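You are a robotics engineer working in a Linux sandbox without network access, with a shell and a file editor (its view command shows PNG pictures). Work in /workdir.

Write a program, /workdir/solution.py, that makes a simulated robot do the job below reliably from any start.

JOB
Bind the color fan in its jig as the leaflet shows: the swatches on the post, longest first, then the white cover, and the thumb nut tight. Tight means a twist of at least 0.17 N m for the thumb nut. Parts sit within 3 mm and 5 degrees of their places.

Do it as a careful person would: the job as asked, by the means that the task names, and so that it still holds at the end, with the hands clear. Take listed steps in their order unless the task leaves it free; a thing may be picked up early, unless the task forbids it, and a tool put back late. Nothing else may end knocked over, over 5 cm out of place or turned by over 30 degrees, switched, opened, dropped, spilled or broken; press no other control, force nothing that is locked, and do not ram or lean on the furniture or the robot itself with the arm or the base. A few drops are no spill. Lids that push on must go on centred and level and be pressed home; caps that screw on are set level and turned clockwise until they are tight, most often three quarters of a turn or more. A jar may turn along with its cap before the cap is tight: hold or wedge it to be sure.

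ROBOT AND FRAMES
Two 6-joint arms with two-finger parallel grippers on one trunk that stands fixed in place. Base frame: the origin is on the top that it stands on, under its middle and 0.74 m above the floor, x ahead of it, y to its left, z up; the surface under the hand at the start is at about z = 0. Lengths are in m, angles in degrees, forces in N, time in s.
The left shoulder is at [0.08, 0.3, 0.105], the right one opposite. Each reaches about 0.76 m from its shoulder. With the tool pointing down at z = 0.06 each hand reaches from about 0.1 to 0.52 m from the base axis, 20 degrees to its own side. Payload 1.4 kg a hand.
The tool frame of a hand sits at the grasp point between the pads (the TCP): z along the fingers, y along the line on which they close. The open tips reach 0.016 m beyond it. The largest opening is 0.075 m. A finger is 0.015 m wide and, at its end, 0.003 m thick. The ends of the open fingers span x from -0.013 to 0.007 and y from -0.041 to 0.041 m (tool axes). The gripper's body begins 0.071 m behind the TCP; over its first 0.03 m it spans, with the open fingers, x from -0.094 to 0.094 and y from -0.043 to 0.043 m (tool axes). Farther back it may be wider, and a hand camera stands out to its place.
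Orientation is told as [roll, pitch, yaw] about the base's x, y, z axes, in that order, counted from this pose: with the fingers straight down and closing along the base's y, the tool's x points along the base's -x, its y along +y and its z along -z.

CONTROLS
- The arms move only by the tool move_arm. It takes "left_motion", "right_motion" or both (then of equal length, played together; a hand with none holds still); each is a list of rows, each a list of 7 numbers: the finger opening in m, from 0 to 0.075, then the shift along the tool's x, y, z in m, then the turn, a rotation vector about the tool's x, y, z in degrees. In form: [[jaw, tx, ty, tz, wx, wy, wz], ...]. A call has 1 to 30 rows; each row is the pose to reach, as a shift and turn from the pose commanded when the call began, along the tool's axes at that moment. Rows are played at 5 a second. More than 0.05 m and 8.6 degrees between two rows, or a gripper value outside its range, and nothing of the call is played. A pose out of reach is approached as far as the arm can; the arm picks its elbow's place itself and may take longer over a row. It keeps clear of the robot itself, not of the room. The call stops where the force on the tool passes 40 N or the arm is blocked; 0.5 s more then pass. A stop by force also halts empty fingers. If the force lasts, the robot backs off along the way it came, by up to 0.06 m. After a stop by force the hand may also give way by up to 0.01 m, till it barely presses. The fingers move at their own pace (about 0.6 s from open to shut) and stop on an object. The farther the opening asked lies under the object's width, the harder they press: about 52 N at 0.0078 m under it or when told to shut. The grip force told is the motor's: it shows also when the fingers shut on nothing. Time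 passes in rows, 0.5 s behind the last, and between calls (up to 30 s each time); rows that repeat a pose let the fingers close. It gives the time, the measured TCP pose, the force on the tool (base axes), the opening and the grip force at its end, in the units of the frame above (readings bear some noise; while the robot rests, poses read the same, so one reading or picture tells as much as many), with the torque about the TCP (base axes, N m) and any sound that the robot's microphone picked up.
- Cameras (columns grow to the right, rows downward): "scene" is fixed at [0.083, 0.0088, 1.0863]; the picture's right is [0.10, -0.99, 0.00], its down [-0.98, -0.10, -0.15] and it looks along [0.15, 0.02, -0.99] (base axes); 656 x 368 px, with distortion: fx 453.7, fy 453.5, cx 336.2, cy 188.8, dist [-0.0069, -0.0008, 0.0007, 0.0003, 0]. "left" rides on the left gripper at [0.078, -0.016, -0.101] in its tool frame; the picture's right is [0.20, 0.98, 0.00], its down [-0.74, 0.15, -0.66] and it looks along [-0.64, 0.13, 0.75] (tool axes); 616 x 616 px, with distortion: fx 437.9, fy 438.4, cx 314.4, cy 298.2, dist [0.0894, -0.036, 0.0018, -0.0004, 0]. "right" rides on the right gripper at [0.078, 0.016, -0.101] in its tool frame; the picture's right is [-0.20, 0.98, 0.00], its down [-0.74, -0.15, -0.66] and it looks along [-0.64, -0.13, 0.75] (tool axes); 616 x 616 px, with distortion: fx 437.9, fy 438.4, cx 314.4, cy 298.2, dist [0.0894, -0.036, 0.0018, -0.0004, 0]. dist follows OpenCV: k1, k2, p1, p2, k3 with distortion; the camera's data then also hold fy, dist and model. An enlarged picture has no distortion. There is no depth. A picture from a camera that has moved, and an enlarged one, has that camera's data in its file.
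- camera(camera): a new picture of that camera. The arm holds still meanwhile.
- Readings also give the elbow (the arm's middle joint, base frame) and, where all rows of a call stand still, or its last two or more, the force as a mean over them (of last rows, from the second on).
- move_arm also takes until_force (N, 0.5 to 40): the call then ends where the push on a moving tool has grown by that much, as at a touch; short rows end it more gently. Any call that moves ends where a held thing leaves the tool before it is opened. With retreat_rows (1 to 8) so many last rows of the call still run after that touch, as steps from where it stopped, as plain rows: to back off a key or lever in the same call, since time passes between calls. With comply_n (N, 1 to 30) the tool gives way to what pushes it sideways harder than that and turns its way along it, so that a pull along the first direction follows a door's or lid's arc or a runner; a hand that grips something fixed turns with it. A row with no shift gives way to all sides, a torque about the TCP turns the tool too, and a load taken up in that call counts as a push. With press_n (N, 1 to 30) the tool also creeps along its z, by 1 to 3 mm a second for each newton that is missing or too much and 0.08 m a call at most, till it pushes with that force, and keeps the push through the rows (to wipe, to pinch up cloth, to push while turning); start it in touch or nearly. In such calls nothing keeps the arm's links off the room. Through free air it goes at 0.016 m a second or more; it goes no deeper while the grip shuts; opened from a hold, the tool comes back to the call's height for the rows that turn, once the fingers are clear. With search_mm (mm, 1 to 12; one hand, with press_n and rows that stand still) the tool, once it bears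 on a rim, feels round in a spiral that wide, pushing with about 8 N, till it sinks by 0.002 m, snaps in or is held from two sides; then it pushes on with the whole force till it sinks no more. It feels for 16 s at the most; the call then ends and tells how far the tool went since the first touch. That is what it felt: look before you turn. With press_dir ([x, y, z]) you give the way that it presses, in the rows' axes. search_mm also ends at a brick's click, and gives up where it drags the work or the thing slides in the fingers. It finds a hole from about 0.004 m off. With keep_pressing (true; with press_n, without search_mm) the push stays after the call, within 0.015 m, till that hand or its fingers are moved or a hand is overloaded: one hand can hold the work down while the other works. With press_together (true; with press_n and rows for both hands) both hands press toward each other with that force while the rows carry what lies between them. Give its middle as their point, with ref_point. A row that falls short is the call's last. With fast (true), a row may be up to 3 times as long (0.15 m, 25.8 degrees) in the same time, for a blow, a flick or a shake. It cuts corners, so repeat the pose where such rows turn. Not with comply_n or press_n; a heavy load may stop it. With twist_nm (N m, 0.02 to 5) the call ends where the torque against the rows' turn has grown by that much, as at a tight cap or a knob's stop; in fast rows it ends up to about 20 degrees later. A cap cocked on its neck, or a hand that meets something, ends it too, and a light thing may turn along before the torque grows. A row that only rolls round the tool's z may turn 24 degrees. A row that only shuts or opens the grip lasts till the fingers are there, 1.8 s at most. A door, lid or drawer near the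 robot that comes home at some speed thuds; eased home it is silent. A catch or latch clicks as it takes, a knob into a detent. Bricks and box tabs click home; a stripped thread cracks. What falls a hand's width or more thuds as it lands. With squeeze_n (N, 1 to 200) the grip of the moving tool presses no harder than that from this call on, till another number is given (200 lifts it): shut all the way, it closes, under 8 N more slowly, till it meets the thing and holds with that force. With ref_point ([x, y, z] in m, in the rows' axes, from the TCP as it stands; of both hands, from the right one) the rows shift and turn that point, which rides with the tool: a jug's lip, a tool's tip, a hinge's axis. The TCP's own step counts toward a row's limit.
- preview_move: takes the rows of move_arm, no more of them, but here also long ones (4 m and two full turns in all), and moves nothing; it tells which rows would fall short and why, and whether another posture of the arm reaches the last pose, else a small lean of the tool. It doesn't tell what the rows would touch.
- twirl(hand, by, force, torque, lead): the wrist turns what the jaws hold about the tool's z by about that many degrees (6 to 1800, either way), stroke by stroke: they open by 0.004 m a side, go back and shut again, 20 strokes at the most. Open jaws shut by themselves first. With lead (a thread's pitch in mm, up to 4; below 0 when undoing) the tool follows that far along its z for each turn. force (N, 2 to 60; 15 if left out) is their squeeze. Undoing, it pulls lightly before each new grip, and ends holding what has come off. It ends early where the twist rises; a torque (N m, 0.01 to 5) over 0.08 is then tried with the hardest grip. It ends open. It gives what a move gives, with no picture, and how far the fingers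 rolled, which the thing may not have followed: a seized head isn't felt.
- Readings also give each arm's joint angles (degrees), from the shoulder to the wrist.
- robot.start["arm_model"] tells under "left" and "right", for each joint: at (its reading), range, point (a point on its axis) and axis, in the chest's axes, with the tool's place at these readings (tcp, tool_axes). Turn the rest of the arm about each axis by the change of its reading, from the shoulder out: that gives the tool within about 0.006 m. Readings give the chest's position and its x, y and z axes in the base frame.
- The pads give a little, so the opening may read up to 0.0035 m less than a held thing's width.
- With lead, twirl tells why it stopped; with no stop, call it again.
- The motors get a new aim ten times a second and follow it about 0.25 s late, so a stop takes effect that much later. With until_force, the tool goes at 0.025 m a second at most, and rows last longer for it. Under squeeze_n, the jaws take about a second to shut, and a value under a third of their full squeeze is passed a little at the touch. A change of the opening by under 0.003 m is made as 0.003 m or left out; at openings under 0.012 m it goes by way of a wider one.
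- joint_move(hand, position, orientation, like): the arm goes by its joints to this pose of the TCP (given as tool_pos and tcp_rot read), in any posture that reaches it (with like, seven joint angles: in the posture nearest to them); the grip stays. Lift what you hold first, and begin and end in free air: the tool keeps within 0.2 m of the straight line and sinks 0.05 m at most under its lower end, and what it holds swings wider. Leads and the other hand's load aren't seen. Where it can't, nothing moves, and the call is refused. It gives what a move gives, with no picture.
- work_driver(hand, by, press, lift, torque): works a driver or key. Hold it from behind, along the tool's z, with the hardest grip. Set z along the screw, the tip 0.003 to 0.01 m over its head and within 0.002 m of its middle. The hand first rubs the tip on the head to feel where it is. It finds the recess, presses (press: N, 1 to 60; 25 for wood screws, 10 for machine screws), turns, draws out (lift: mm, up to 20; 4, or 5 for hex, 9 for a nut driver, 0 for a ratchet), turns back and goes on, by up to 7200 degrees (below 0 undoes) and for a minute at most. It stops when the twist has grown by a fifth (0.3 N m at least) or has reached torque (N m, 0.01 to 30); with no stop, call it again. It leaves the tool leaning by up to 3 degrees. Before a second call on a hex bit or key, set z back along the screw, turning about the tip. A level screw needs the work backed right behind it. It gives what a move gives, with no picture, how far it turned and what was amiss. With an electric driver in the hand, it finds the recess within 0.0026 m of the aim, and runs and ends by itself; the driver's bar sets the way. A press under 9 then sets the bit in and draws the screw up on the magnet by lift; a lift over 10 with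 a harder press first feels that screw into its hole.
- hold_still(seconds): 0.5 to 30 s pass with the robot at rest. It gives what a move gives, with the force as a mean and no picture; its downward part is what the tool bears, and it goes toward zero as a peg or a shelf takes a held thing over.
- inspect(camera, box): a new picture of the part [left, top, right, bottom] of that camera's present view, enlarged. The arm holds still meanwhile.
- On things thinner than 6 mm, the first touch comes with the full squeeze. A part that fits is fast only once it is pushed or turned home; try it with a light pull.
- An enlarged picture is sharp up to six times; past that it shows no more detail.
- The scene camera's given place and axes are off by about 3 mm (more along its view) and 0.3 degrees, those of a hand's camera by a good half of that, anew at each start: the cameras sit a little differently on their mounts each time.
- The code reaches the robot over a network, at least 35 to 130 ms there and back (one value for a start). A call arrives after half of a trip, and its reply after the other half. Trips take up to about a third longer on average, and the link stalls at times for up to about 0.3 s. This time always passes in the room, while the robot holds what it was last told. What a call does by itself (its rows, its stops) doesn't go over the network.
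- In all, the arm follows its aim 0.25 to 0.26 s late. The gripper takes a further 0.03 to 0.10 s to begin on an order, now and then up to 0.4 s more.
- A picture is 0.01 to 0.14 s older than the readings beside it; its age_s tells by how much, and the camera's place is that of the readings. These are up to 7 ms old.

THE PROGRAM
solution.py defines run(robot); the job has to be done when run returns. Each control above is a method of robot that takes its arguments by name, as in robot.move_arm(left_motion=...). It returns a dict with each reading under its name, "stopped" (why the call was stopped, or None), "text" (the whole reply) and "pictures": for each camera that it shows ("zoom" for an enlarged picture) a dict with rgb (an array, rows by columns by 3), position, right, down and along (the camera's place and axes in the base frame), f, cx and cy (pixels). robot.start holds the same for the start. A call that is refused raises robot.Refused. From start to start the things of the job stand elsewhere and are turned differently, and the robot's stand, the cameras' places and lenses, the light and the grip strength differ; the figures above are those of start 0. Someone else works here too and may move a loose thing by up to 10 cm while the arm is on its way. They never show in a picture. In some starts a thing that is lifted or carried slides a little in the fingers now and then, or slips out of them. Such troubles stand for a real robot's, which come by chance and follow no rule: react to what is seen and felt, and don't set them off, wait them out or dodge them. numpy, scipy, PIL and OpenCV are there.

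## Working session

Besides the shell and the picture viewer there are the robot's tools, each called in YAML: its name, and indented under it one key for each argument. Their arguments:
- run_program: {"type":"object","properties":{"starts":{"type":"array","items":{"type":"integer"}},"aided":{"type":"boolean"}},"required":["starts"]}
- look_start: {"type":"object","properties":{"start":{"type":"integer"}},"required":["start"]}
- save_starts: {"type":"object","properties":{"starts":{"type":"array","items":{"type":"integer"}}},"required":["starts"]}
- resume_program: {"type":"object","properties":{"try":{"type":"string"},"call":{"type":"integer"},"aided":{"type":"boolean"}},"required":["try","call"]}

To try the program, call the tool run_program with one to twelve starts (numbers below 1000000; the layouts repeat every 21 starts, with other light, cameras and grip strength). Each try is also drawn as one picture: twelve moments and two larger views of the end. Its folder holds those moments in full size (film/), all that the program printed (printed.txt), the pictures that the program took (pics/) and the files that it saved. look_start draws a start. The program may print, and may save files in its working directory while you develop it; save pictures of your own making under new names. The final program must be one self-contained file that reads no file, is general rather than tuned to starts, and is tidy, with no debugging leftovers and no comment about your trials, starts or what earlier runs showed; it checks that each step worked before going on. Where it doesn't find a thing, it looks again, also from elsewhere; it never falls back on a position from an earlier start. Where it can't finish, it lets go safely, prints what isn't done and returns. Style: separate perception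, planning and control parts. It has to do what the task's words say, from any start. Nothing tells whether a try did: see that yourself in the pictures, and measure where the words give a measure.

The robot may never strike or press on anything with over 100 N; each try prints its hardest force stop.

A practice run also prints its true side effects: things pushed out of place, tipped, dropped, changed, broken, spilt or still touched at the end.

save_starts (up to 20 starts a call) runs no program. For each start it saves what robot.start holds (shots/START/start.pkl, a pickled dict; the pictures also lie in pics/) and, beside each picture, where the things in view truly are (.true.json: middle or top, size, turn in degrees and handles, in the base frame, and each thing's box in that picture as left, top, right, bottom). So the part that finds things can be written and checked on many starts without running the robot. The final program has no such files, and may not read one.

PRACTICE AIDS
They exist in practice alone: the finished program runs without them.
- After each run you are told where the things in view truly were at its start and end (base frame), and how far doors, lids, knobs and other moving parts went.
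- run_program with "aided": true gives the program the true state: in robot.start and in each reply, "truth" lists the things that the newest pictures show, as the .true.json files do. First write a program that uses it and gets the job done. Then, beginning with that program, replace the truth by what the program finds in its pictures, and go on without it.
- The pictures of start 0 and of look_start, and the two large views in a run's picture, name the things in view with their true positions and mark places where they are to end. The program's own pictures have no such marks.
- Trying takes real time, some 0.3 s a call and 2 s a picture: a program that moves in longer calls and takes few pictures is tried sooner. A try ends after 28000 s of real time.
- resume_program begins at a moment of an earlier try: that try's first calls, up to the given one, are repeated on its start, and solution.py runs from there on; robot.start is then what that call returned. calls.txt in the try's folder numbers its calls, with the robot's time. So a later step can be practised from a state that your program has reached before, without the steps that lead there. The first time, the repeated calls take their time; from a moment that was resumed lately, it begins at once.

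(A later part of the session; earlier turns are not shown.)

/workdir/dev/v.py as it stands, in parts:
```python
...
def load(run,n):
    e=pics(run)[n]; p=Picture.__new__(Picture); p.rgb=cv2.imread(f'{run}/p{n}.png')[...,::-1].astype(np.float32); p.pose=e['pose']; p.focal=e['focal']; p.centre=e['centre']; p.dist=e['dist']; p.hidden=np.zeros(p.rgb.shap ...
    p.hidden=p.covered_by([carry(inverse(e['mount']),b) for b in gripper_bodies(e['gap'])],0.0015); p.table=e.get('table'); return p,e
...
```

run_program:
  starts: [42,43,44,45,47,48,50,52,54,56,59,61]

```text
start 42: the program ran to its end; ended at 531 s after 378 calls; force stops 0; side effects: none; picture: runs/031_start42/film.png
truly, at the start (base frame, m): red swatch middle [0.441, -0.379, 0.014], turned -95.0 degrees; orange swatch middle [0.342, 0.127, 0.014], turned -81.0 degrees; yellow swatch middle [0.207, 0.106, 0.014], turned -81.0 degrees; green swatch middle [0.509, -0.385, 0.014], turned -95.0 degrees; blue swatch middle [0.274, 0.116, 0.014], turned -81.0 degrees; fan front cover middle [0.374, -0.373, 0.014], turned -95.0 degrees; thumb nut middle [0.456, -0.057, 0.008], turned 171.0 degrees; drying rest middle [0.441, -0.379, 0.006], turned -95.0 degrees; fan back cover middle [0.318, -0.1, 0.028], turned -90.0 degrees; drying rest middle [0.274, 0.116, 0.006], turned -81.0 degrees; fan leaflet middle [0.602, -0.032, 0.133], turned -93.0 degrees
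truly, at the end (base frame, m): red swatch middle [0.318, -0.093, 0.016], turned -90.0 degrees; orange swatch middle [0.318, -0.086, 0.02], turned -90.0 degrees; yellow swatch middle [0.318, -0.079, 0.024], turned -90.0 degrees; green swatch middle [0.318, -0.072, 0.028], turned -90.0 degrees; blue swatch middle [0.318, -0.065, 0.032], turned -90.0 degrees; fan front cover middle [0.318, -0.058, 0.036], turned -90.0 degrees; thumb nut middle [0.318, -0.025, 0.045], turned -2.0 degrees; drying rest middle [0.441, -0.379, 0.006], turned -95.0 degrees; drying rest middle [0.274, 0.116, 0.006], turned -81.0 degrees
 SEATED True thumb nut [ -0.26   0.21  -0.72 |  0.07 -0.30 -0.07] p119 0.91 br 18/18 ho 18/24 si 60/63 t=522
The fan is bound and its nut is tight.
real time 2892

start 43: the program ran to its end; ended at 543 s after 379 calls; force stops 0; side effects: none; picture: runs/031_start43/film.png
truly, at the start (base frame, m): red swatch middle [0.301, -0.375, 0.014], turned -92.0 degrees; orange swatch middle [0.438, 0.213, 0.014], turned -60.0 degrees; yellow swatch middle [0.321, 0.144, 0.014], turned -60.0 degrees; green swatch middle [0.369, -0.377, 0.014], turned -92.0 degrees; blue swatch middle [0.38, 0.178, 0.014], turned -60.0 degrees; fan front cover middle [0.233, -0.373, 0.014], turned -92.0 degrees; thumb nut middle [0.132, -0.003, 0.008], turned -165.0 degrees; drying rest middle [0.38, 0.178, 0.006], turned -60.0 degrees; drying rest middle [0.301, -0.375, 0.006], turned -92.0 degrees; fan leaflet middle [0.585, -0.186, 0.133], turned -103.0 degrees; fan back cover middle [0.318, -0.1, 0.028], turned -90.0 degrees
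truly, at the end (base frame, m): red swatch middle [0.318, -0.093, 0.016], turned -90.0 degrees; orange swatch middle [0.318, -0.087, 0.02], turned -90.0 degrees; yellow swatch middle [0.318, -0.079, 0.024], turned -90.0 degrees; green swatch middle [0.318, -0.072, 0.028], turned -90.0 degrees; blue swatch middle [0.318, -0.065, 0.032], turned -90.0 degrees; fan front cover middle [0.318, -0.058, 0.036], turned -89.0 degrees; thumb nut middle [0.318, -0.025, 0.045], turned -123.0 degrees; drying rest middle [0.301, -0.375, 0.006], turned -92.0 degrees
 SEATED True thumb nut [  0.14   0.33  -0.65 |  0.08 -0.29  0.00] p118 0.89 br 18/18 ho 17/24 si 58/63 t=533
The fan is bound and its nut is tight.
real time 2928

start 44: the program ran to its end; ended at 533 s after 383 calls; force stops 0; side effects: none; picture: runs/031_start44/film.png
truly, at the start (base frame, m): red swatch middle [0.224, -0.334, 0.014], turned -111.0 degrees; orange swatch middle [0.313, 0.153, 0.014], turned -94.0 degrees; yellow swatch middle [0.178, 0.162, 0.014], turned -94.0 degrees; green swatch middle [0.288, -0.358, 0.014], turned -111.0 degrees; blue swatch middle [0.245, 0.158, 0.014], turned -94.0 degrees; fan front cover middle [0.161, -0.31, 0.014], turned -111.0 degrees; thumb nut middle [0.459, -0.017, 0.008], turned 5.0 degrees; drying rest middle [0.224, -0.334, 0.006], turned -111.0 degrees; drying rest middle [0.245, 0.158, 0.006], turned -94.0 degrees; fan back cover middle [0.318, -0.1, 0.028], turned -90.0 degrees; fan leaflet middle [0.616, -0.053, 0.133], turned -98.0 degrees
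truly, at the end (base frame, m): red swatch middle [0.318, -0.093, 0.016], turned -90.0 degrees; orange swatch middle [0.318, -0.087, 0.02], turned -90.0 degrees; yellow swatch middle [0.318, -0.079, 0.024], turned -90.0 degrees; green swatch middle [0.318, -0.072, 0.028], turned -90.0 degrees; blue swatch middle [0.318, -0.065, 0.032], turned -90.0 degrees; fan front cover middle [0.318, -0.058, 0.036], turned -89.0 degrees; thumb nut middle [0.318, -0.025, 0.045], turned -173.0 degrees; drying rest middle [0.224, -0.334, 0.006], turned -111.0 degrees; drying rest middle [0.245, 0.158, 0.006], turned -94.0 degrees
 SEATED True thumb nut [  0.31   0.26  -0.40 |  0.01 -0.20  0.22] p120 0.91 br 18/18 ho 21/24 si 57/63 t=522
The fan is bound and its nut is tight.
real time 2911

start 45: the program ran to its end; ended at 542 s after 381 calls; force stops 0; side effects: none; picture: runs/031_start45/film.png
truly, at the start (base frame, m): red swatch middle [0.368, -0.379, 0.014], turned -115.0 degrees; orange swatch middle [0.288, 0.171, 0.014], turned -82.0 degrees; yellow swatch middle [0.153, 0.152, 0.014], turned -82.0 degrees; green swatch middle [0.43, -0.408, 0.014], turned -115.0 degrees; blue swatch middle [0.221, 0.162, 0.014], turned -82.0 degrees; fan front cover middle [0.307, -0.35, 0.014], turned -115.0 degrees; thumb nut middle [0.117, -0.472, 0.008], turned -3.0 degrees; drying rest middle [0.368, -0.379, 0.006], turned -115.0 degrees; drying rest middle [0.221, 0.162, 0.006], turned -82.0 degrees; fan back cover middle [0.268, -0.1, 0.028], turned -90.0 degrees; fan leaflet middle [0.548, 0.012, 0.133], turned -77.0 degrees
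truly, at the end (base frame, m): red swatch middle [0.268, -0.093, 0.016], turned -90.0 degrees; orange swatch middle [0.268, -0.086, 0.02], turned -91.0 degrees; yellow swatch middle [0.268, -0.079, 0.024], turned -90.0 degrees; green swatch middle [0.268, -0.072, 0.028], turned -90.0 degrees; blue swatch middle [0.268, -0.065, 0.032], turned -90.0 degrees; fan front cover middle [0.268, -0.058, 0.036], turned -90.0 degrees; thumb nut middle [0.268, -0.025, 0.045], turned -165.0 degrees; drying rest middle [0.368, -0.379, 0.006], turned -115.0 degrees; drying rest middle [0.221, 0.162, 0.006], turned -82.0 degrees
 SEATED True thumb nut [  0.21   0.49  -0.29 | -0.09 -0.19  0.03] p115 0.94 br 18/18 ho 21/24 si 60/63 t=532
The fan is bound and its nut is tight.
real time 2859

start 47: the program ran to its end; ended at 134 s after 143 calls; force stops 0; side effects: none; picture: runs/031_start47/film.png
truly, at the start (base frame, m): red swatch middle [0.549, -0.39, 0.014], turned -75.0 degrees; orange swatch middle [0.21, 0.087, 0.014], turned -17.0 degrees; yellow swatch middle [0.17, -0.043, 0.014], turned -17.0 degrees; green swatch middle [0.615, -0.372, 0.014], turned -75.0 degrees; blue swatch middle [0.19, 0.022, 0.014], turned -17.0 degrees; fan front cover middle [0.484, -0.407, 0.014], turned -75.0 degrees; thumb nut middle [0.709, -0.21, 0.008], turned 130.0 degrees; fan leaflet middle [0.558, 0.007, 0.133], turned -41.0 degrees; drying rest middle [0.19, 0.022, 0.006], turned -17.0 degrees; drying rest middle [0.549, -0.39, 0.006], turned -75.0 degrees; fan back cover middle [0.402, -0.164, 0.028], turned -45.0 degrees
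truly, at the end (base frame, m): red swatch middle [0.549, -0.39, 0.014], turned -75.0 degrees; orange swatch middle [0.21, 0.087, 0.014], turned -17.0 degrees; yellow swatch middle [0.17, -0.043, 0.014], turned -17.0 degrees; green swatch middle [0.615, -0.372, 0.014], turned -75.0 degrees; blue swatch middle [0.19, 0.022, 0.014], turned -17.0 degrees; fan front cover middle [0.484, -0.407, 0.014], turned -75.0 degrees; thumb nut middle [0.709, -0.21, 0.008], turned 130.0 degrees
Trouble: the jig does not lie as it was seen.
Not done: red swatch, orange swatch, yellow swatch, green swatch, blue swatch, white cover, thumb nut.
real time 494

start 48: the program ran to its end; ended at 593 s after 393 calls; force stops 0; side effects: none; picture: runs/031_start48/film.png
truly, at the start (base frame, m): red swatch middle [0.271, -0.443, 0.014], turned -93.0 degrees; orange swatch middle [0.298, 0.129, 0.014], turned -79.0 degrees; yellow swatch middle [0.165, 0.103, 0.014], turned -79.0 degrees; green swatch middle [0.339, -0.447, 0.014], turned -93.0 degrees; blue swatch middle [0.232, 0.116, 0.014], turned -79.0 degrees; fan front cover middle [0.203, -0.44, 0.014], turned -93.0 degrees; thumb nut middle [0.168, -0.145, 0.008], turned -26.0 degrees; drying rest middle [0.271, -0.443, 0.006], turned -93.0 degrees; drying rest middle [0.232, 0.116, 0.006], turned -79.0 degrees; fan back cover middle [0.318, -0.15, 0.028], turned -90.0 degrees
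truly, at the end (base frame, m): red swatch middle [0.318, -0.143, 0.016], turned -90.0 degrees; orange swatch middle [0.318, -0.137, 0.02], turned -90.0 degrees; yellow swatch middle [0.318, -0.129, 0.024], turned -90.0 degrees; green swatch middle [0.318, -0.122, 0.028], turned -90.0 degrees; blue swatch middle [0.318, -0.115, 0.032], turned -90.0 degrees; fan front cover middle [0.318, -0.108, 0.036], turned -90.0 degrees; thumb nut middle [0.318, -0.075, 0.045], turned 18.0 degrees; drying rest middle [0.271, -0.443, 0.006], turned -93.0 degrees; fan back cover middle [0.318, -0.15, 0.028], turned -90.0 degrees; drying rest middle [0.232, 0.116, 0.006], turned -79.0 degrees
 SEATED True thumb nut [  0.16   0.40  -0.78 |  0.30 -0.43 -0.09] p117 0.91 br 19/19 ho 19/24 si 58/63 t=583
The fan is bound and its nut is tight.
real time 3141

start 50: the program ran to its end; ended at 592 s after 396 calls; force stops 0; side effects: none; picture: runs/031_start50/film.png
truly, at the start (base frame, m): red swatch middle [0.224, -0.377, 0.014], turned -109.0 degrees; orange swatch middle [0.402, 0.151, 0.014], turned -70.0 degrees; yellow swatch middle [0.274, 0.105, 0.014], turned -70.0 degrees; green swatch middle [0.289, -0.399, 0.014], turned -109.0 degrees; blue swatch middle [0.338, 0.128, 0.014], turned -70.0 degrees; fan front cover middle [0.16, -0.355, 0.014], turned -109.0 degrees; thumb nut middle [0.392, -0.018, 0.008], turned -120.0 degrees; drying rest middle [0.224, -0.377, 0.006], turned -109.0 degrees; drying rest middle [0.338, 0.128, 0.006], turned -70.0 degrees; fan back cover middle [0.318, -0.15, 0.028], turned -90.0 degrees
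truly, at the end (base frame, m): red swatch middle [0.318, -0.143, 0.016], turned -89.0 degrees; orange swatch middle [0.318, -0.136, 0.02], turned -89.0 degrees; yellow swatch middle [0.318, -0.128, 0.024], turned -89.0 degrees; green swatch middle [0.318, -0.121, 0.028], turned -89.0 degrees; blue swatch middle [0.318, -0.114, 0.032], turned -89.0 degrees; fan front cover middle [0.318, -0.108, 0.036], turned -89.0 degrees; thumb nut middle [0.318, -0.075, 0.045], turned -169.0 degrees; drying rest middle [0.224, -0.377, 0.006], turned -109.0 degrees; fan back cover middle [0.318, -0.15, 0.028], turned -90.0 degrees
 SEATED True thumb nut [ -0.80  -0.52  -1.28 |  0.18 -0.58  0.07] p120 0.90 br 18/18 ho 20/24 si 57/63 t=583
The fan is bound and its nut is tight.
real time 3078

start 52: the program ran to its end; ended at 581 s after 307 calls; force stops 0; side effects: none; picture: runs/031_start52/film.png
truly, at the start (base frame, m): red swatch middle [0.395, -0.403, 0.014], turned -116.0 degrees; orange swatch middle [0.407, 0.09, 0.014], turned -115.0 degrees; yellow swatch middle [0.284, 0.149, 0.014], turned -115.0 degrees; green swatch middle [0.457, -0.433, 0.014], turned -116.0 degrees; blue swatch middle [0.345, 0.12, 0.014], turned -115.0 degrees; fan front cover middle [0.334, -0.374, 0.014], turned -116.0 degrees; thumb nut middle [0.157, 0.034, 0.008], turned 174.0 degrees; drying rest middle [0.395, -0.403, 0.006], turned -116.0 degrees; fan back cover middle [0.318, -0.15, 0.028], turned -90.0 degrees; drying rest middle [0.345, 0.12, 0.006], turned -115.0 degrees; fan leaflet middle [0.604, -0.069, 0.133], turned -83.0 degrees
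truly, at the end (base frame, m): red swatch middle [0.318, -0.144, 0.016], turned -90.0 degrees; orange swatch middle [0.318, -0.137, 0.02], turned -90.0 degrees; yellow swatch middle [0.318, -0.129, 0.024], turned -90.0 degrees; green swatch middle [0.318, -0.123, 0.028], turned -90.0 degrees; blue swatch middle [0.318, -0.116, 0.032], turned -90.0 degrees; fan front cover middle [0.318, -0.109, 0.036], turned -90.0 degrees; thumb nut middle [0.157, 0.034, 0.008], turned 174.0 degrees; drying rest middle [0.395, -0.403, 0.006], turned -116.0 degrees
Trouble: the thumb nut has to be taken in another way.
Not done: thumb nut.
real time 2407

start 54: the program ran to its end; ended at 532 s after 365 calls; force stops 0; side effects: none; picture: runs/031_start54/film.png
truly, at the start (base frame, m): red swatch middle [0.247, -0.358, 0.014], turned -81.0 degrees; orange swatch middle [0.324, 0.136, 0.014], turned -82.0 degrees; yellow swatch middle [0.189, 0.117, 0.014], turned -82.0 degrees; green swatch middle [0.314, -0.348, 0.014], turned -81.0 degrees; blue swatch middle [0.256, 0.127, 0.014], turned -82.0 degrees; fan front cover middle [0.18, -0.368, 0.014], turned -81.0 degrees; thumb nut middle [0.386, 0.018, 0.008], turned -57.0 degrees; drying rest middle [0.247, -0.358, 0.006], turned -81.0 degrees; fan leaflet middle [0.563, -0.118, 0.133], turned -89.0 degrees; drying rest middle [0.256, 0.127, 0.006], turned -82.0 degrees; fan back cover middle [0.268, -0.1, 0.028], turned -90.0 degrees
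truly, at the end (base frame, m): red swatch middle [0.268, -0.092, 0.016], turned -90.0 degrees; orange swatch middle [0.268, -0.085, 0.02], turned -90.0 degrees; yellow swatch middle [0.268, -0.078, 0.024], turned -90.0 degrees; green swatch middle [0.268, -0.071, 0.028], turned -90.0 degrees; blue swatch middle [0.268, -0.064, 0.032], turned -90.0 degrees; fan front cover middle [0.268, -0.058, 0.036], turned -90.0 degrees; thumb nut middle [0.268, -0.025, 0.045], turned -89.0 degrees; drying rest middle [0.247, -0.358, 0.006], turned -81.0 degrees; drying rest middle [0.256, 0.127, 0.006], turned -82.0 degrees
 SEATED True thumb nut [ -0.58   0.26  -0.35 | -0.09 -0.38 -0.24] p110 0.92 br 18/18 ho 21/24 si 58/63 t=524
The fan is bound and its nut is tight.
real time 2850

start 56: the program ran to its end; ended at 561 s after 378 calls; force stops 0; side effects: none; picture: runs/031_start56/film.png
truly, at the start (base frame, m): red swatch middle [0.349, -0.381, 0.014], turned -108.0 degrees; orange swatch middle [0.414, 0.091, 0.014], turned -120.0 degrees; yellow swatch middle [0.297, 0.159, 0.014], turned -120.0 degrees; green swatch middle [0.413, -0.402, 0.014], turned -108.0 degrees; blue swatch middle [0.355, 0.125, 0.014], turned -120.0 degrees; fan front cover middle [0.284, -0.36, 0.014], turned -108.0 degrees; thumb nut middle [0.165, -0.204, 0.008], turned -27.0 degrees; drying rest middle [0.349, -0.381, 0.006], turned -108.0 degrees; drying rest middle [0.355, 0.125, 0.006], turned -120.0 degrees; fan back cover middle [0.318, -0.1, 0.028], turned -90.0 degrees; fan leaflet middle [0.608, -0.126, 0.133], turned -93.0 degrees
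truly, at the end (base frame, m): red swatch middle [0.318, -0.093, 0.016], turned -89.0 degrees; orange swatch middle [0.318, -0.086, 0.02], turned -90.0 degrees; yellow swatch middle [0.318, -0.079, 0.024], turned -90.0 degrees; green swatch middle [0.318, -0.073, 0.028], turned -89.0 degrees; blue swatch middle [0.318, -0.066, 0.032], turned -89.0 degrees; fan front cover middle [0.318, -0.058, 0.036], turned -89.0 degrees; thumb nut middle [0.318, -0.025, 0.045], turned -7.0 degrees; drying rest middle [0.349, -0.381, 0.006], turned -108.0 degrees
 SEATED True thumb nut [  0.31  -0.10  -0.36 |  0.16 -0.18  0.07] p112 0.89 br 18/18 ho 16/24 si 59/63 t=551
The fan is bound and its nut is tight.
real time 2930

start 59: the program ran to its end; ended at 559 s after 378 calls; force stops 0; side effects: none; picture: runs/031_start59/film.png
truly, at the start (base frame, m): red swatch middle [0.323, -0.363, 0.014], turned -84.0 degrees; orange swatch middle [0.465, 0.118, 0.014], turned -123.0 degrees; yellow swatch middle [0.35, 0.191, 0.014], turned -123.0 degrees; green swatch middle [0.39, -0.355, 0.014], turned -84.0 degrees; blue swatch middle [0.407, 0.154, 0.014], turned -123.0 degrees; fan front cover middle [0.255, -0.37, 0.014], turned -84.0 degrees; thumb nut middle [0.393, -0.246, 0.008], turned -73.0 degrees; drying rest middle [0.323, -0.363, 0.006], turned -84.0 degrees; drying rest middle [0.407, 0.154, 0.006], turned -123.0 degrees; fan leaflet middle [0.571, -0.214, 0.133], turned -82.0 degrees; fan back cover middle [0.318, -0.1, 0.028], turned -90.0 degrees
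truly, at the end (base frame, m): red swatch middle [0.318, -0.093, 0.016], turned -90.0 degrees; orange swatch middle [0.318, -0.086, 0.02], turned -90.0 degrees; yellow swatch middle [0.318, -0.079, 0.024], turned -90.0 degrees; green swatch middle [0.318, -0.072, 0.028], turned -90.0 degrees; blue swatch middle [0.318, -0.065, 0.032], turned -90.0 degrees; fan front cover middle [0.318, -0.058, 0.036], turned -90.0 degrees; thumb nut middle [0.318, -0.025, 0.045], turned -27.0 degrees; drying rest middle [0.323, -0.363, 0.006], turned -84.0 degrees
 SEATED True thumb nut [ -0.46   0.11  -0.96 |  0.07 -0.52  0.01] p118 0.93 br 19/19 ho 20/24 si 60/63 t=549
The fan is bound and its nut is tight.
real time 2929

start 61: the program ran to its end; ended at 523 s after 350 calls; force stops 0; side effects: none; picture: runs/031_start61/film.png
truly, at the start (base frame, m): red swatch middle [0.342, -0.428, 0.014], turned -71.0 degrees; orange swatch middle [0.311, 0.122, 0.014], turned -96.0 degrees; yellow swatch middle [0.176, 0.136, 0.014], turned -96.0 degrees; green swatch middle [0.406, -0.406, 0.014], turned -71.0 degrees; blue swatch middle [0.244, 0.129, 0.014], turned -96.0 degrees; fan front cover middle [0.277, -0.449, 0.014], turned -71.0 degrees; thumb nut middle [0.25, -0.157, 0.008], turned -53.0 degrees; drying rest middle [0.342, -0.428, 0.006], turned -71.0 degrees; fan back cover middle [0.318, -0.15, 0.028], turned -90.0 degrees; drying rest middle [0.244, 0.129, 0.006], turned -96.0 degrees; fan leaflet middle [0.589, -0.076, 0.133], turned -76.0 degrees
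truly, at the end (base frame, m): red swatch middle [0.318, -0.145, 0.018], turned -91.0 degrees; orange swatch middle [0.318, -0.138, 0.021], turned -91.0 degrees; yellow swatch middle [0.318, -0.131, 0.025], turned -91.0 degrees; green swatch middle [0.318, -0.124, 0.029], turned -90.0 degrees; blue swatch middle [0.318, -0.117, 0.033], turned -90.0 degrees; fan front cover middle [0.318, -0.11, 0.037], turned -91.0 degrees; thumb nut middle [0.318, -0.077, 0.045], turned 52.0 degrees; drying rest middle [0.342, -0.427, 0.006], turned -71.0 degrees; drying rest middle [0.244, 0.129, 0.006], turned -96.0 degrees
 SEATED True thumb nut [  1.37   0.40  -0.47 |  0.35 -0.94 -0.11] p108 0.92 br 18/18 ho 18/24 si 61/63 t=513
The fan is bound and its nut is tight.
real time 2909
```

```bash
cd /workdir; head -24 runs/031_start47/log.txt | cut -c1-420; echo; grep -n -A22 -m1 "PLAN thumb nut" runs/031_start52/log.txt | cut -c1-200; echo; for d in runs/031_*; do echo $d $(grep -c Trouble $d/log.txt) $(grep STRAIN $d/log.txt | awk '{print $3}'); grep Trouble $d/log.txt | sort | uniq -c; done
```

```text
overview 14 pics jig (348 -118 0.0 y-45.0 l0.0) leaflet (497 -69 0.0 y49.5 l0.0) red(532 -329 12.0 y-75.0 l0.0) orange(153 97 12.0 y-17.0 l0.0) yellow(120 -34 12.0 y-17.0 l0.0) green(602 -330 12.0 y-75.0 l0.0) blue(153 26 12.0 y-17.0 l0.0) white(475 -380 12.0 y-75.0 l0.0) brass(706 -218 0.0 y30.0 l0.0)
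#16 PLAN red swatch right x15 h0 p10 r0 d2.5 
   ! calibrate the jig does not lie as it was seen
Trouble: the jig does not lie as it was seen.
#23 PLAN red swatch right x20 h-180 p-0 r0 d2.5 
   ! calibrate the jig does not lie as it was seen
Trouble: the jig does not lie as it was seen.
#30 PLAN red swatch right x55 h-180 p-10 r0 d2.5 
   ! calibrate the jig does not lie as it was seen
Trouble: the jig does not lie as it was seen.
#37 PLAN red swatch right x0 h0 p10 r0 d2.5 
   ! calibrate the jig does not lie as it was seen
Trouble: the jig does not lie as it was seen.
#44 PLAN red swatch right x0 h-180 p-10 r0 d2.5 
   ! calibrate the jig does not lie as it was seen
Trouble: the jig does not lie as it was seen.
#51 PLAN red swatch right x25 h-180 p-20 r0 d2.5 
   ! calibrate the jig does not lie as it was seen
Trouble: the jig does not lie as it was seen.
#58 PLAN red swatch right x25 h0 p20 r0 d2.5 
   ! calibrate the jig does not lie as it was seen
Trouble: the jig does not lie as it was seen.
#65 PLAN red swatch right x55 h-180 p-10 r0 d2.5 
   ! calibrate the jig does not lie as it was seen

104:#232 PLAN thumb nut right x0 h-70 p-0 r0 d-3.9 
105- locate p75 (545 -220 31.2 y-168.7 l93.4) 0.69 si 27/39
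106-  nut p76 (544 -219 27.2 y-149.8 l95.3) 0.80 si 36/45
107-Trouble: the thumb nut has to be taken in another way.
108-#236 PLAN thumb nut right x-0 h94 p45 r-0 d-10.1 (405 -82 13.6 y31.6 l95.3)
109- locate p77 None
110-Trouble: the thumb nut is not where it was seen.
111-#239 PLAN thumb nut right x0 h-30 p30 r0 d-3.9 (410 -90 0.0 y-88.0 l0.0)
112- locate p78 None
113-Trouble: the thumb nut is not where it was seen.
114-#241 PLAN thumb nut right x0 h-30 p45 r0 d-3.9 (410 -90 0.0 y-88.0 l0.0)
115- locate p79 (583 -254 55.8 y130.3 l74.0) 0.70 si 49/70
116-  nut p80 (583 -255 56.0 y131.1 l73.9) 0.69 si 48/70
117- locate p81 None
118-Trouble: the thumb nut is not where it was seen.
119-#247 PLAN thumb nut right x0 h10 p40 r0 d-3.9 (380 0 0.0 y-28.0 l0.0)
120- locate p82 None
121-Trouble: the thumb nut is not where it was seen.
122-#249 PLAN thumb nut right x0 h20 p45 r10 d-1.0 (410 -60 0.0 y-28.0 l0.0)
123- locate p83 (622 -45 34.3 y158.3 l68.2) 0.86 ho 18/24 si 57/63
124-  nut p84 (621 -45 34.5 y159.1 l66.9) 0.98 ho 24/24 si 61/63
125-Trouble: the thumb nut has to be taken in another way.
126-#252 PLAN thumb nut right x-0 h78 p-27 r-0 d-1.8 (410 -90 1.1 y20.6 l6.9)

runs/031_start42 0 0.35
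runs/031_start43 1 0.35
      1 Trouble: stopped in row 5 (left hand): the held thing left the tool; the commanded pose is now the measured one.
runs/031_start44 0 0.35
runs/031_start45 1 0.34
      1 Trouble: the white cover is not where it was seen.
runs/031_start47 18
     18 Trouble: the jig does not lie as it was seen.
runs/031_start48 1 0.18 0.33
      1 Trouble: the blue swatch has to be taken in another way.
runs/031_start50 0 0.27
runs/031_start52 20
      1 Trouble: the jig does not lie as it was seen.
     13 Trouble: the thumb nut has to be taken in another way.
      5 Trouble: the thumb nut is not where it was seen.
      1 Trouble: the white cover is not where it was seen.
runs/031_start54 0 0.34
runs/031_start56 1 0.38
      1 Trouble: the white cover is not where it was seen.
runs/031_start59 1 0.39
      1 Trouble: the blue swatch has to be taken in another way.
runs/031_start61 0 0.33
```

```bash
cd /workdir; python dev/v.py 031_start47 0r 1r 2r; cp m.png m47.png; head -5 runs/031_start52/log.txt | cut -c1-420; grep -n -E "overview" runs/031_start52/log.txt | cut -c1-420;  python dev/v.py 031_start52 75r 76 79r 80 83r 84; ls runs/031_start47 | head -30; ls runs/031_start47/pics | head -20
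```

```text
overview 10 pics jig (307 -204 0.0 y92.0 l0.0) leaflet False red(364 -453 12.0 y67.0 l0.0) green(475 -379 12.0 y-115.0 l0.0) blue(-218 7 12.0 y-75.0 l0.0) white(348 -338 12.0 y-116.0 l0.0) brass(148 50 0.0 y0.0 l0.0)
#12 PLAN red swatch right x15 h0 p-0 r0 d2.5 
   ! calibrate the jig does not lie as it was seen
Trouble: the jig does not lie as it was seen.
#15 PLAN red swatch right x20 h-180 p-0 r0 d2.5 
1:overview 10 pics jig (307 -204 0.0 y92.0 l0.0) leaflet False red(364 -453 12.0 y67.0 l0.0) green(475 -379 12.0 y-115.0 l0.0) blue(-218 7 12.0 y-75.0 l0.0) white(348 -338 12.0 y-116.0 l0.0) brass(148 50 0.0 y0.0 l0.0)
20:overview 5 pics jig (301 -55 0.0 y-88.0 l0.0) leaflet False green(470 -367 12.0 y-114.0 l0.0) blue(-219 13 12.0 y-75.0 l0.0) white(348 -340 12.0 y-116.0 l0.0) brass(148 50 0.0 y0.0 l0.0)
86:overview 5 pics jig (301 -55 0.0 y-88.0 l0.0) leaflet False brass(544 -169 0.0 y60.0 l0.0) white(348 -340 12.0 y-116.0 l0.0)
calls.log
calls.txt
film
film.png
log.txt
p0.png
p1.png
p10.png
p11.png
p12.png
p13.png
p14.png
p15.png
p16.png
p17.png
p18.png
p19.png
p2.png
p20.png
p21.png
p22.png
p23.png
p24.png
p25.png
p26.png
p27.png
p28.png
p29.png
p3.png
p30.png
000_left.json
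000_left.png
000_right.json
000_right.png
000_scene.json
000_scene.png
001_scene.json
001_scene.png
002_zoom.json
002_zoom.png
003_zoom.json
003_zoom.png
004_zoom.json
004_zoom.png
005_zoom.json
005_zoom.png
006_zoom.json
006_zoom.png
007_zoom.json
007_zoom.png
```

View /workdir/m47.png

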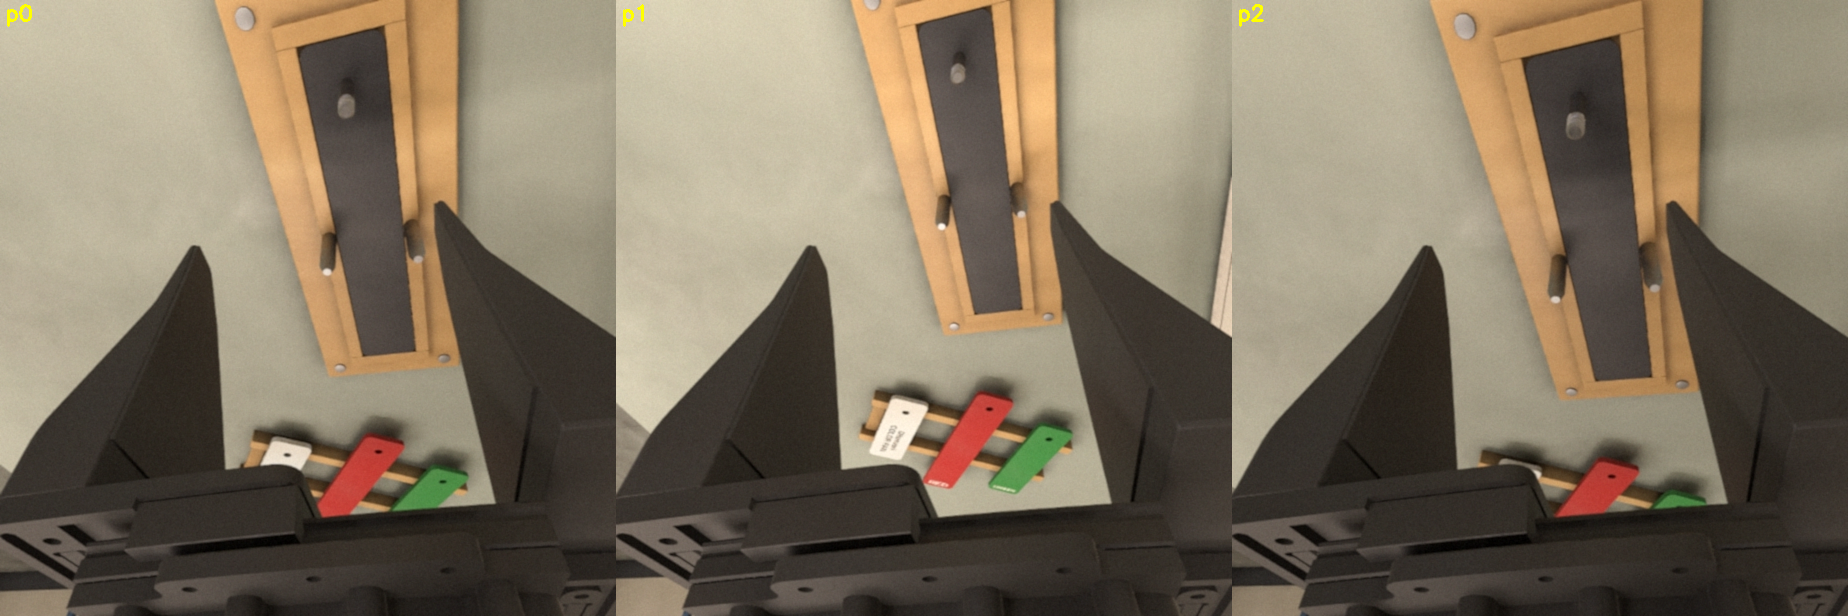

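View /workdir/m.png

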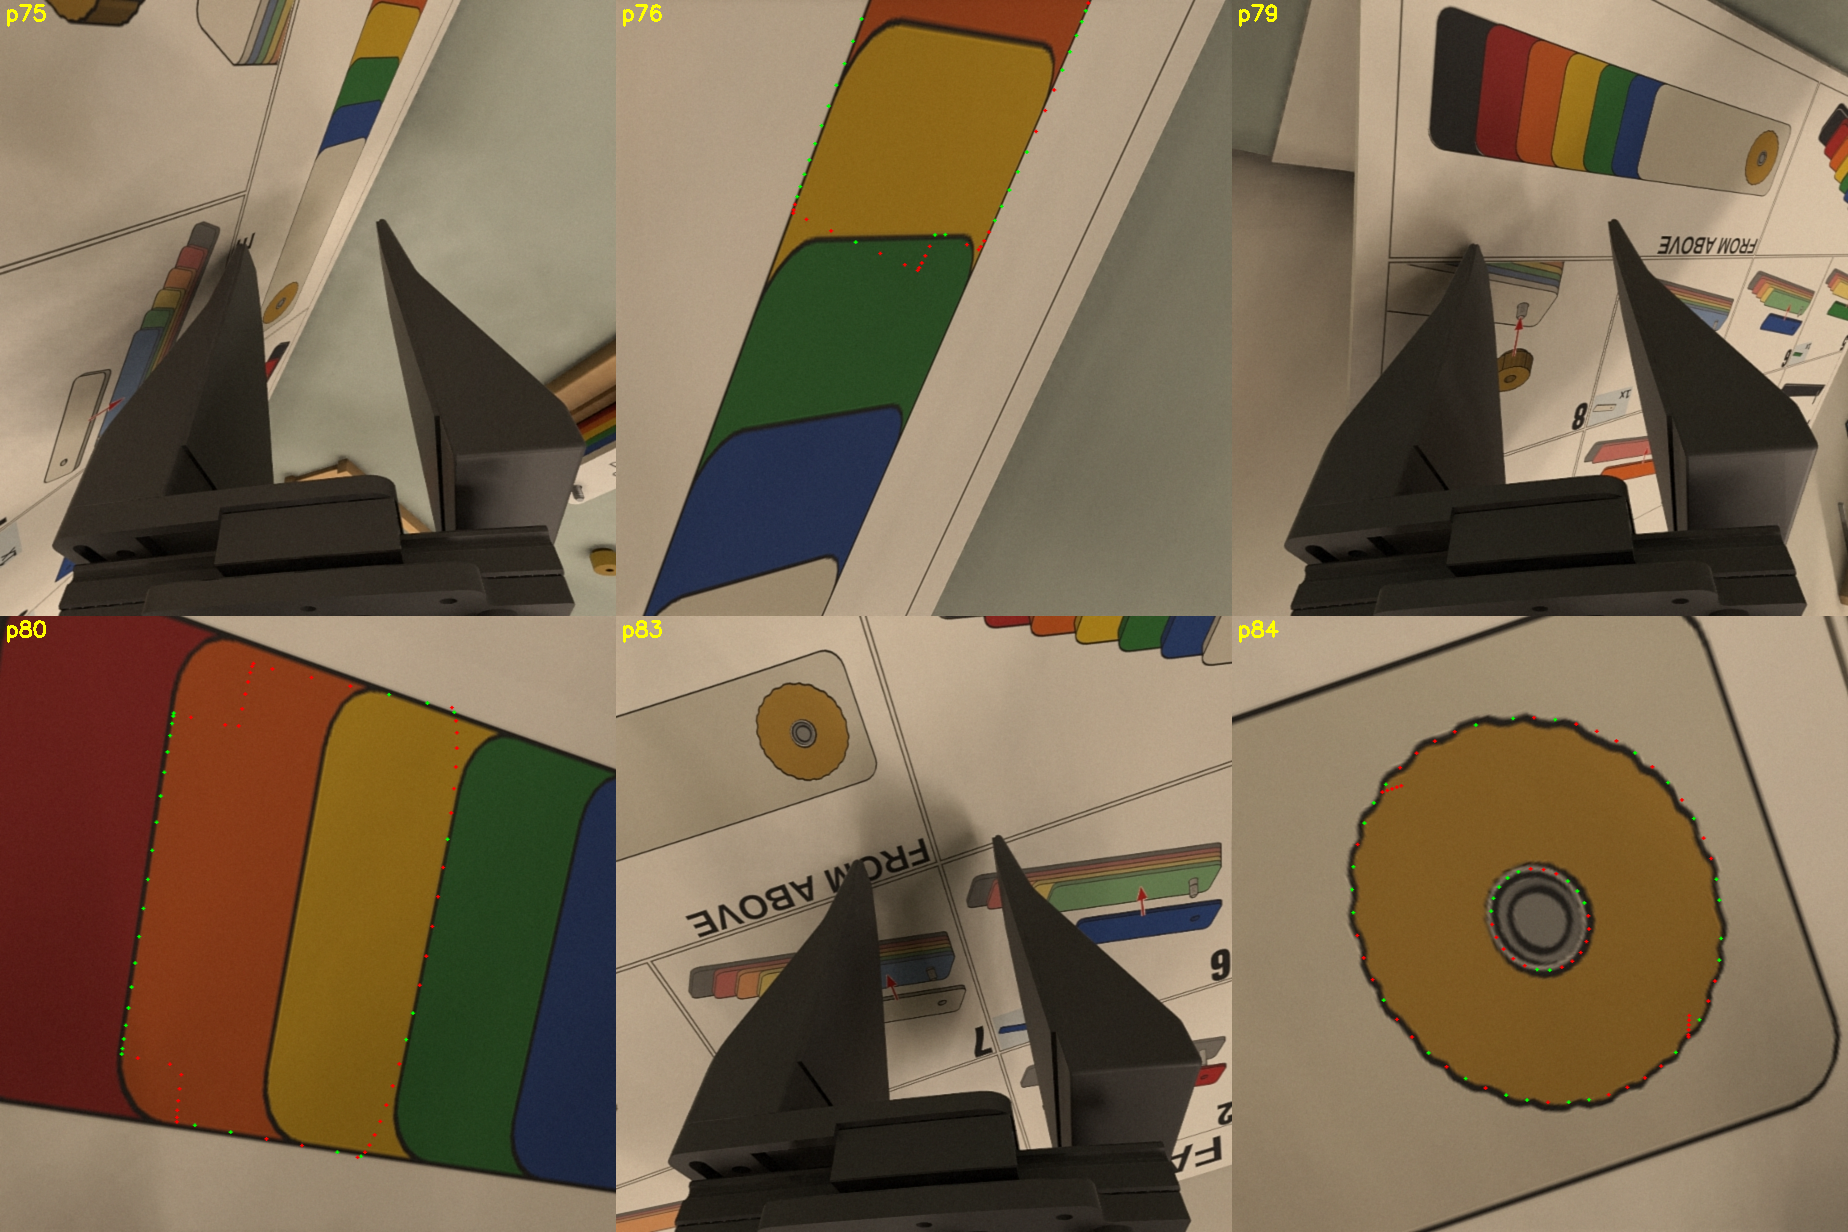

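```bash
cd /workdir; ls runs/031_start52/pics | grep png | head -18 | tr '\n' ' '; for s in 52 47 42; do python - <<E
import json,glob
d=json.load(open('/workdir/runs/031_start$s/pics/000_scene.json')); print({k:v for k,v in d.items() if k in('position','along','down','f','cx','cy','dist','width','height')})
E
done; python - <<'E'
import cv2,glob,numpy as np
ims=[]
for s in (52,47):
    fs=sorted(glob.glob(f'/workdir/runs/031_start{s}/pics/*_scene.png'))[:3]; print(fs)
    ims+= [cv2.imread(f) for f in (fs[0],fs[2] if len(fs)>2 else fs[-1])]
print([i.shape for i in ims])
ims=[cv2.resize(i,(900,int(900*i.shape[0]/i.shape[1]))) for i in ims]
cv2.imwrite('/workdir/m.png',np.vstack([np.hstack(ims[:2]),np.hstack(ims[2:])]))
E
```

```text
000_left.png 000_right.png 000_scene.png 001_scene.png 002_zoom.png 003_zoom.png 004_zoom.png 005_zoom.png 009_scene.png 010_zoom.png 011_zoom.png 012_zoom.png 013_zoom.png 014_zoom.png 017_right.png 018_zoom.png 020_right.png 025_right.png {'position': [-0.4711, 0.9282, 0.492], 'down': [-0.1587, 0.2036, -0.9661], 'along': [0.594, -0.7619, -0.2581], 'f': 503.6, 'cx': 336.2, 'cy': 188.8, 'dist': [-0.0069, -0.0008, 0.0007, 0.0003, 0]}
{'position': [0.2674, -0.5127, 1.0512], 'down': [-0.2715, -0.9034, -0.3319], 'along': [0.0955, 0.3179, -0.9433], 'f': 375.4, 'cx': 336.2, 'cy': 188.8, 'dist': [-0.0069, -0.0008, 0.0007, 0.0003, 0]}
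{'position': [-0.1304, -0.2747, 1.3836], 'down': [-0.845, -0.3759, -0.3804], 'along': [0.3475, 0.1546, -0.9248], 'f': 503.6, 'cx': 336.2, 'cy': 188.8, 'dist': [-0.0069, -0.0008, 0.0007, 0.0003, 0]}
['/workdir/runs/031_start52/pics/000_scene.png', '/workdir/runs/031_start52/pics/001_scene.png', '/workdir/runs/031_start52/pics/009_scene.png']
['/workdir/runs/031_start47/pics/000_scene.png', '/workdir/runs/031_start47/pics/001_scene.png', '/workdir/runs/031_start47/pics/011_scene.png']
[(368, 656, 3), (368, 656, 3), (368, 656, 3), (368, 656, 3)]
```

View /workdir/m.png

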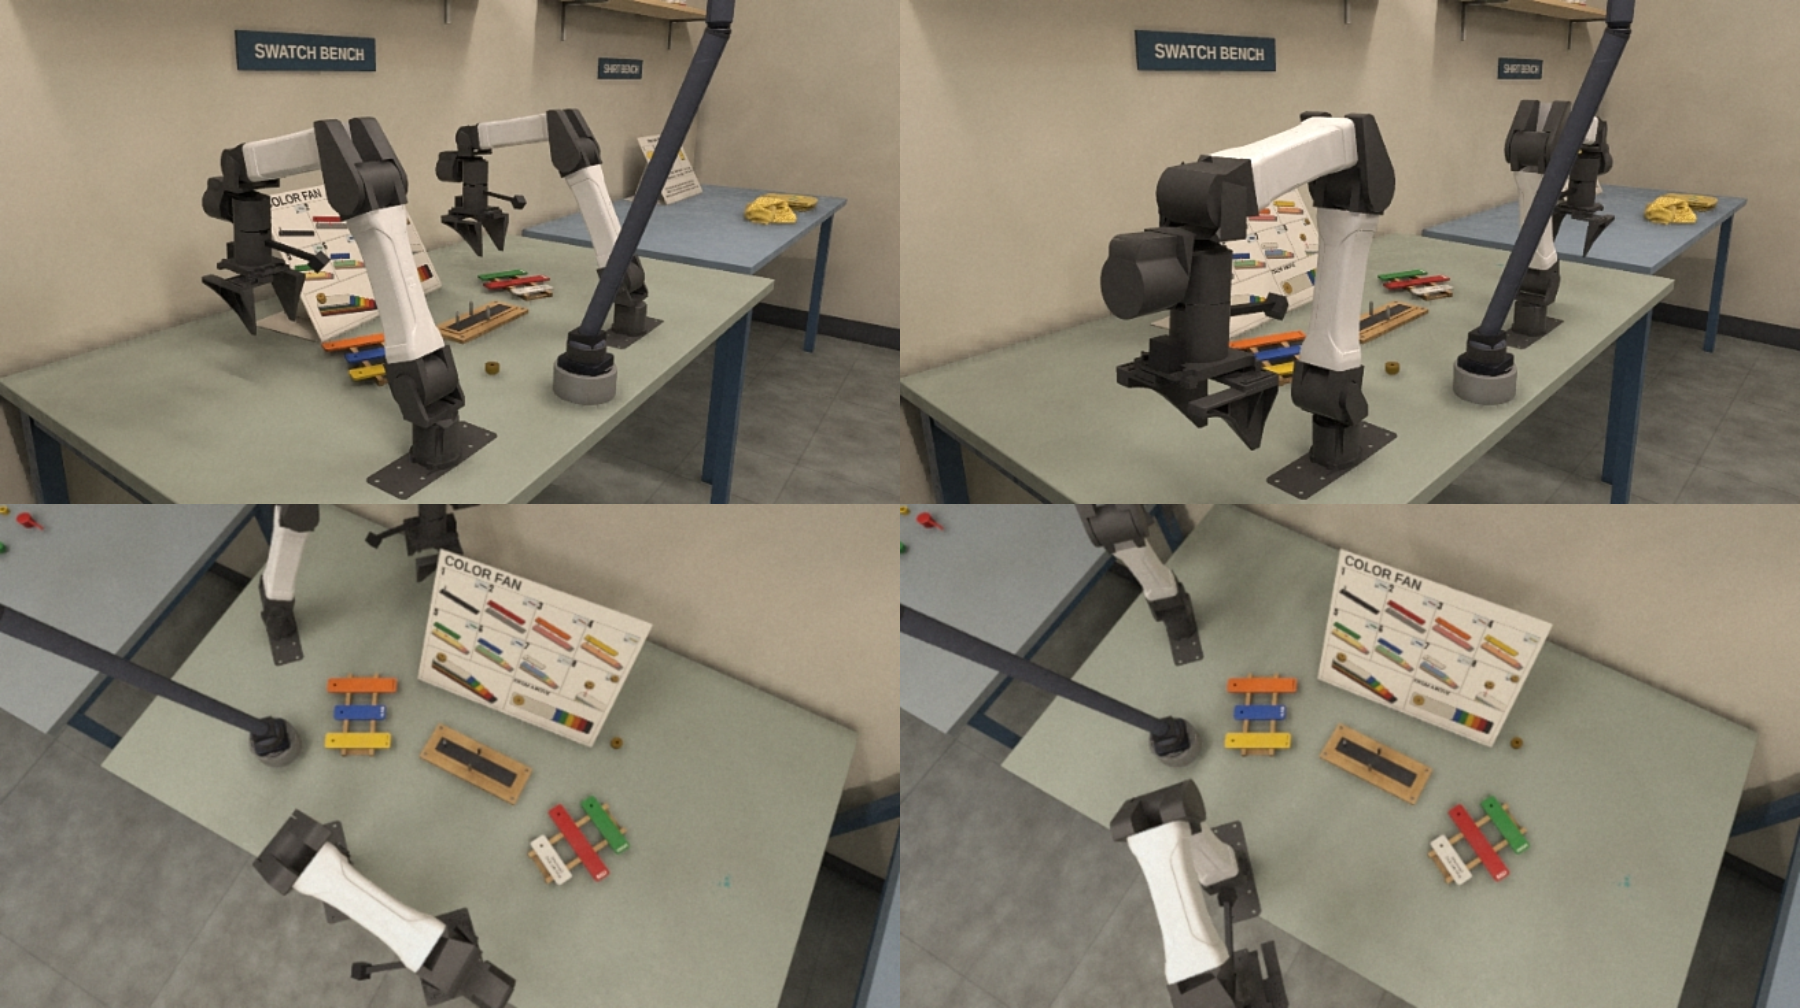

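save_starts:
  starts: [63,64,65,66,67,68,69,70,71,72,73,74,75,76,77,78,79,80,81,82]

```text
shots/63: start.pkl, pics/000_scene.true.json, pics/000_right.true.json, pics/000_left.true.json
shots/64: start.pkl, pics/000_scene.true.json, pics/000_right.true.json, pics/000_left.true.json
shots/65: start.pkl, pics/000_scene.true.json, pics/000_right.true.json, pics/000_left.true.json
shots/66: start.pkl, pics/000_scene.true.json, pics/000_right.true.json, pics/000_left.true.json
shots/67: start.pkl, pics/000_scene.true.json, pics/000_right.true.json, pics/000_left.true.json
shots/68: start.pkl, pics/000_scene.true.json, pics/000_right.true.json, pics/000_left.true.json
shots/69: start.pkl, pics/000_scene.true.json, pics/000_right.true.json, pics/000_left.true.json
shots/70: start.pkl, pics/000_scene.true.json, pics/000_right.true.json, pics/000_left.true.json
shots/71: start.pkl, pics/000_scene.true.json, pics/000_right.true.json, pics/000_left.true.json
shots/72: start.pkl, pics/000_scene.true.json, pics/000_right.true.json, pics/000_left.true.json
shots/73: start.pkl, pics/000_scene.true.json, pics/000_right.true.json, pics/000_left.true.json
shots/74: start.pkl, pics/000_scene.true.json, pics/000_right.true.json, pics/000_left.true.json
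shots/75: start.pkl, pics/000_scene.true.json, pics/000_right.true.json, pics/000_left.true.json
shots/76: start.pkl, pics/000_scene.true.json, pics/000_right.true.json, pics/000_left.true.json
shots/77: start.pkl, pics/000_scene.true.json, pics/000_right.true.json, pics/000_left.true.json
shots/78: start.pkl, pics/000_scene.true.json, pics/000_right.true.json, pics/000_left.true.json
shots/79: start.pkl, pics/000_scene.true.json, pics/000_right.true.json, pics/000_left.true.json
shots/80: start.pkl, pics/000_scene.true.json, pics/000_right.true.json, pics/000_left.true.json
shots/81: start.pkl, pics/000_scene.true.json, pics/000_right.true.json, pics/000_left.true.json
shots/82: start.pkl, pics/000_scene.true.json, pics/000_right.true.json, pics/000_left.true.json
```

```bash
cd /workdir; ls shots | sort -n | tr '\n' ' '
```

```text
0 1 2 3 4 5 6 7 8 9 10 11 12 13 14 15 16 17 18 19 63 64 65 66 67 68 69 70 71 72 73 74 75 76 77 78 79 80 81 82 
```

save_starts:
  starts: [84,85,86,87,88,89,90,91,92,93,94,95,96,97,98,99,100,101,102,103]

```text
shots/84: start.pkl, pics/000_scene.true.json, pics/000_right.true.json, pics/000_left.true.json
shots/85: start.pkl, pics/000_scene.true.json, pics/000_right.true.json, pics/000_left.true.json
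shots/86: start.pkl, pics/000_scene.true.json, pics/000_right.true.json, pics/000_left.true.json
shots/87: start.pkl, pics/000_scene.true.json, pics/000_right.true.json, pics/000_left.true.json
shots/88: start.pkl, pics/000_scene.true.json, pics/000_right.true.json, pics/000_left.true.json
shots/89: start.pkl, pics/000_scene.true.json, pics/000_right.true.json, pics/000_left.true.json
shots/90: start.pkl, pics/000_scene.true.json, pics/000_right.true.json, pics/000_left.true.json
shots/91: start.pkl, pics/000_scene.true.json, pics/000_right.true.json, pics/000_left.true.json
shots/92: start.pkl, pics/000_scene.true.json, pics/000_right.true.json, pics/000_left.true.json
shots/93: start.pkl, pics/000_scene.true.json, pics/000_right.true.json, pics/000_left.true.json
shots/94: start.pkl, pics/000_scene.true.json, pics/000_right.true.json, pics/000_left.true.json
shots/95: start.pkl, pics/000_scene.true.json, pics/000_right.true.json, pics/000_left.true.json
shots/96: start.pkl, pics/000_scene.true.json, pics/000_right.true.json, pics/000_left.true.json
shots/97: start.pkl, pics/000_scene.true.json, pics/000_right.true.json, pics/000_left.true.json
shots/98: start.pkl, pics/000_scene.true.json, pics/000_right.true.json, pics/000_left.true.json
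shots/99: start.pkl, pics/000_scene.true.json, pics/000_right.true.json, pics/000_left.true.json
shots/100: start.pkl, pics/000_scene.true.json, pics/000_right.true.json, pics/000_left.true.json
shots/101: start.pkl, pics/000_scene.true.json, pics/000_right.true.json, pics/000_left.true.json
shots/102: start.pkl, pics/000_scene.true.json, pics/000_right.true.json, pics/000_left.true.json
shots/103: start.pkl, pics/000_scene.true.json, pics/000_right.true.json, pics/000_left.true.json
```

save_starts:
  starts: [105,106,107,108,109,110,111,112,113,114,115,116,117,118,119,120,121,122,123,124]

```text
shots/105: start.pkl, pics/000_scene.true.json, pics/000_right.true.json, pics/000_left.true.json
shots/106: start.pkl, pics/000_scene.true.json, pics/000_right.true.json, pics/000_left.true.json
shots/107: start.pkl, pics/000_scene.true.json, pics/000_right.true.json, pics/000_left.true.json
shots/108: start.pkl, pics/000_scene.true.json, pics/000_right.true.json, pics/000_left.true.json
shots/109: start.pkl, pics/000_scene.true.json, pics/000_right.true.json, pics/000_left.true.json
shots/110: start.pkl, pics/000_scene.true.json, pics/000_right.true.json, pics/000_left.true.json
shots/111: start.pkl, pics/000_scene.true.json, pics/000_right.true.json, pics/000_left.true.json
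shots/112: start.pkl, pics/000_scene.true.json, pics/000_right.true.json, pics/000_left.true.json
shots/113: start.pkl, pics/000_scene.true.json, pics/000_right.true.json, pics/000_left.true.json
shots/114: start.pkl, pics/000_scene.true.json, pics/000_right.true.json, pics/000_left.true.json
shots/115: start.pkl, pics/000_scene.true.json, pics/000_right.true.json, pics/000_left.true.json
shots/116: start.pkl, pics/000_scene.true.json, pics/000_right.true.json, pics/000_left.true.json
shots/117: start.pkl, pics/000_scene.true.json, pics/000_right.true.json, pics/000_left.true.json
shots/118: start.pkl, pics/000_scene.true.json, pics/000_right.true.json, pics/000_left.true.json
shots/119: start.pkl, pics/000_scene.true.json, pics/000_right.true.json, pics/000_left.true.json
shots/120: start.pkl, pics/000_scene.true.json, pics/000_right.true.json, pics/000_left.true.json
shots/121: start.pkl, pics/000_scene.true.json, pics/000_right.true.json, pics/000_left.true.json
shots/122: start.pkl, pics/000_scene.true.json, pics/000_right.true.json, pics/000_left.true.json
shots/123: start.pkl, pics/000_scene.true.json, pics/000_right.true.json, pics/000_left.true.json
shots/124: start.pkl, pics/000_scene.true.json, pics/000_right.true.json, pics/000_left.true.json
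```

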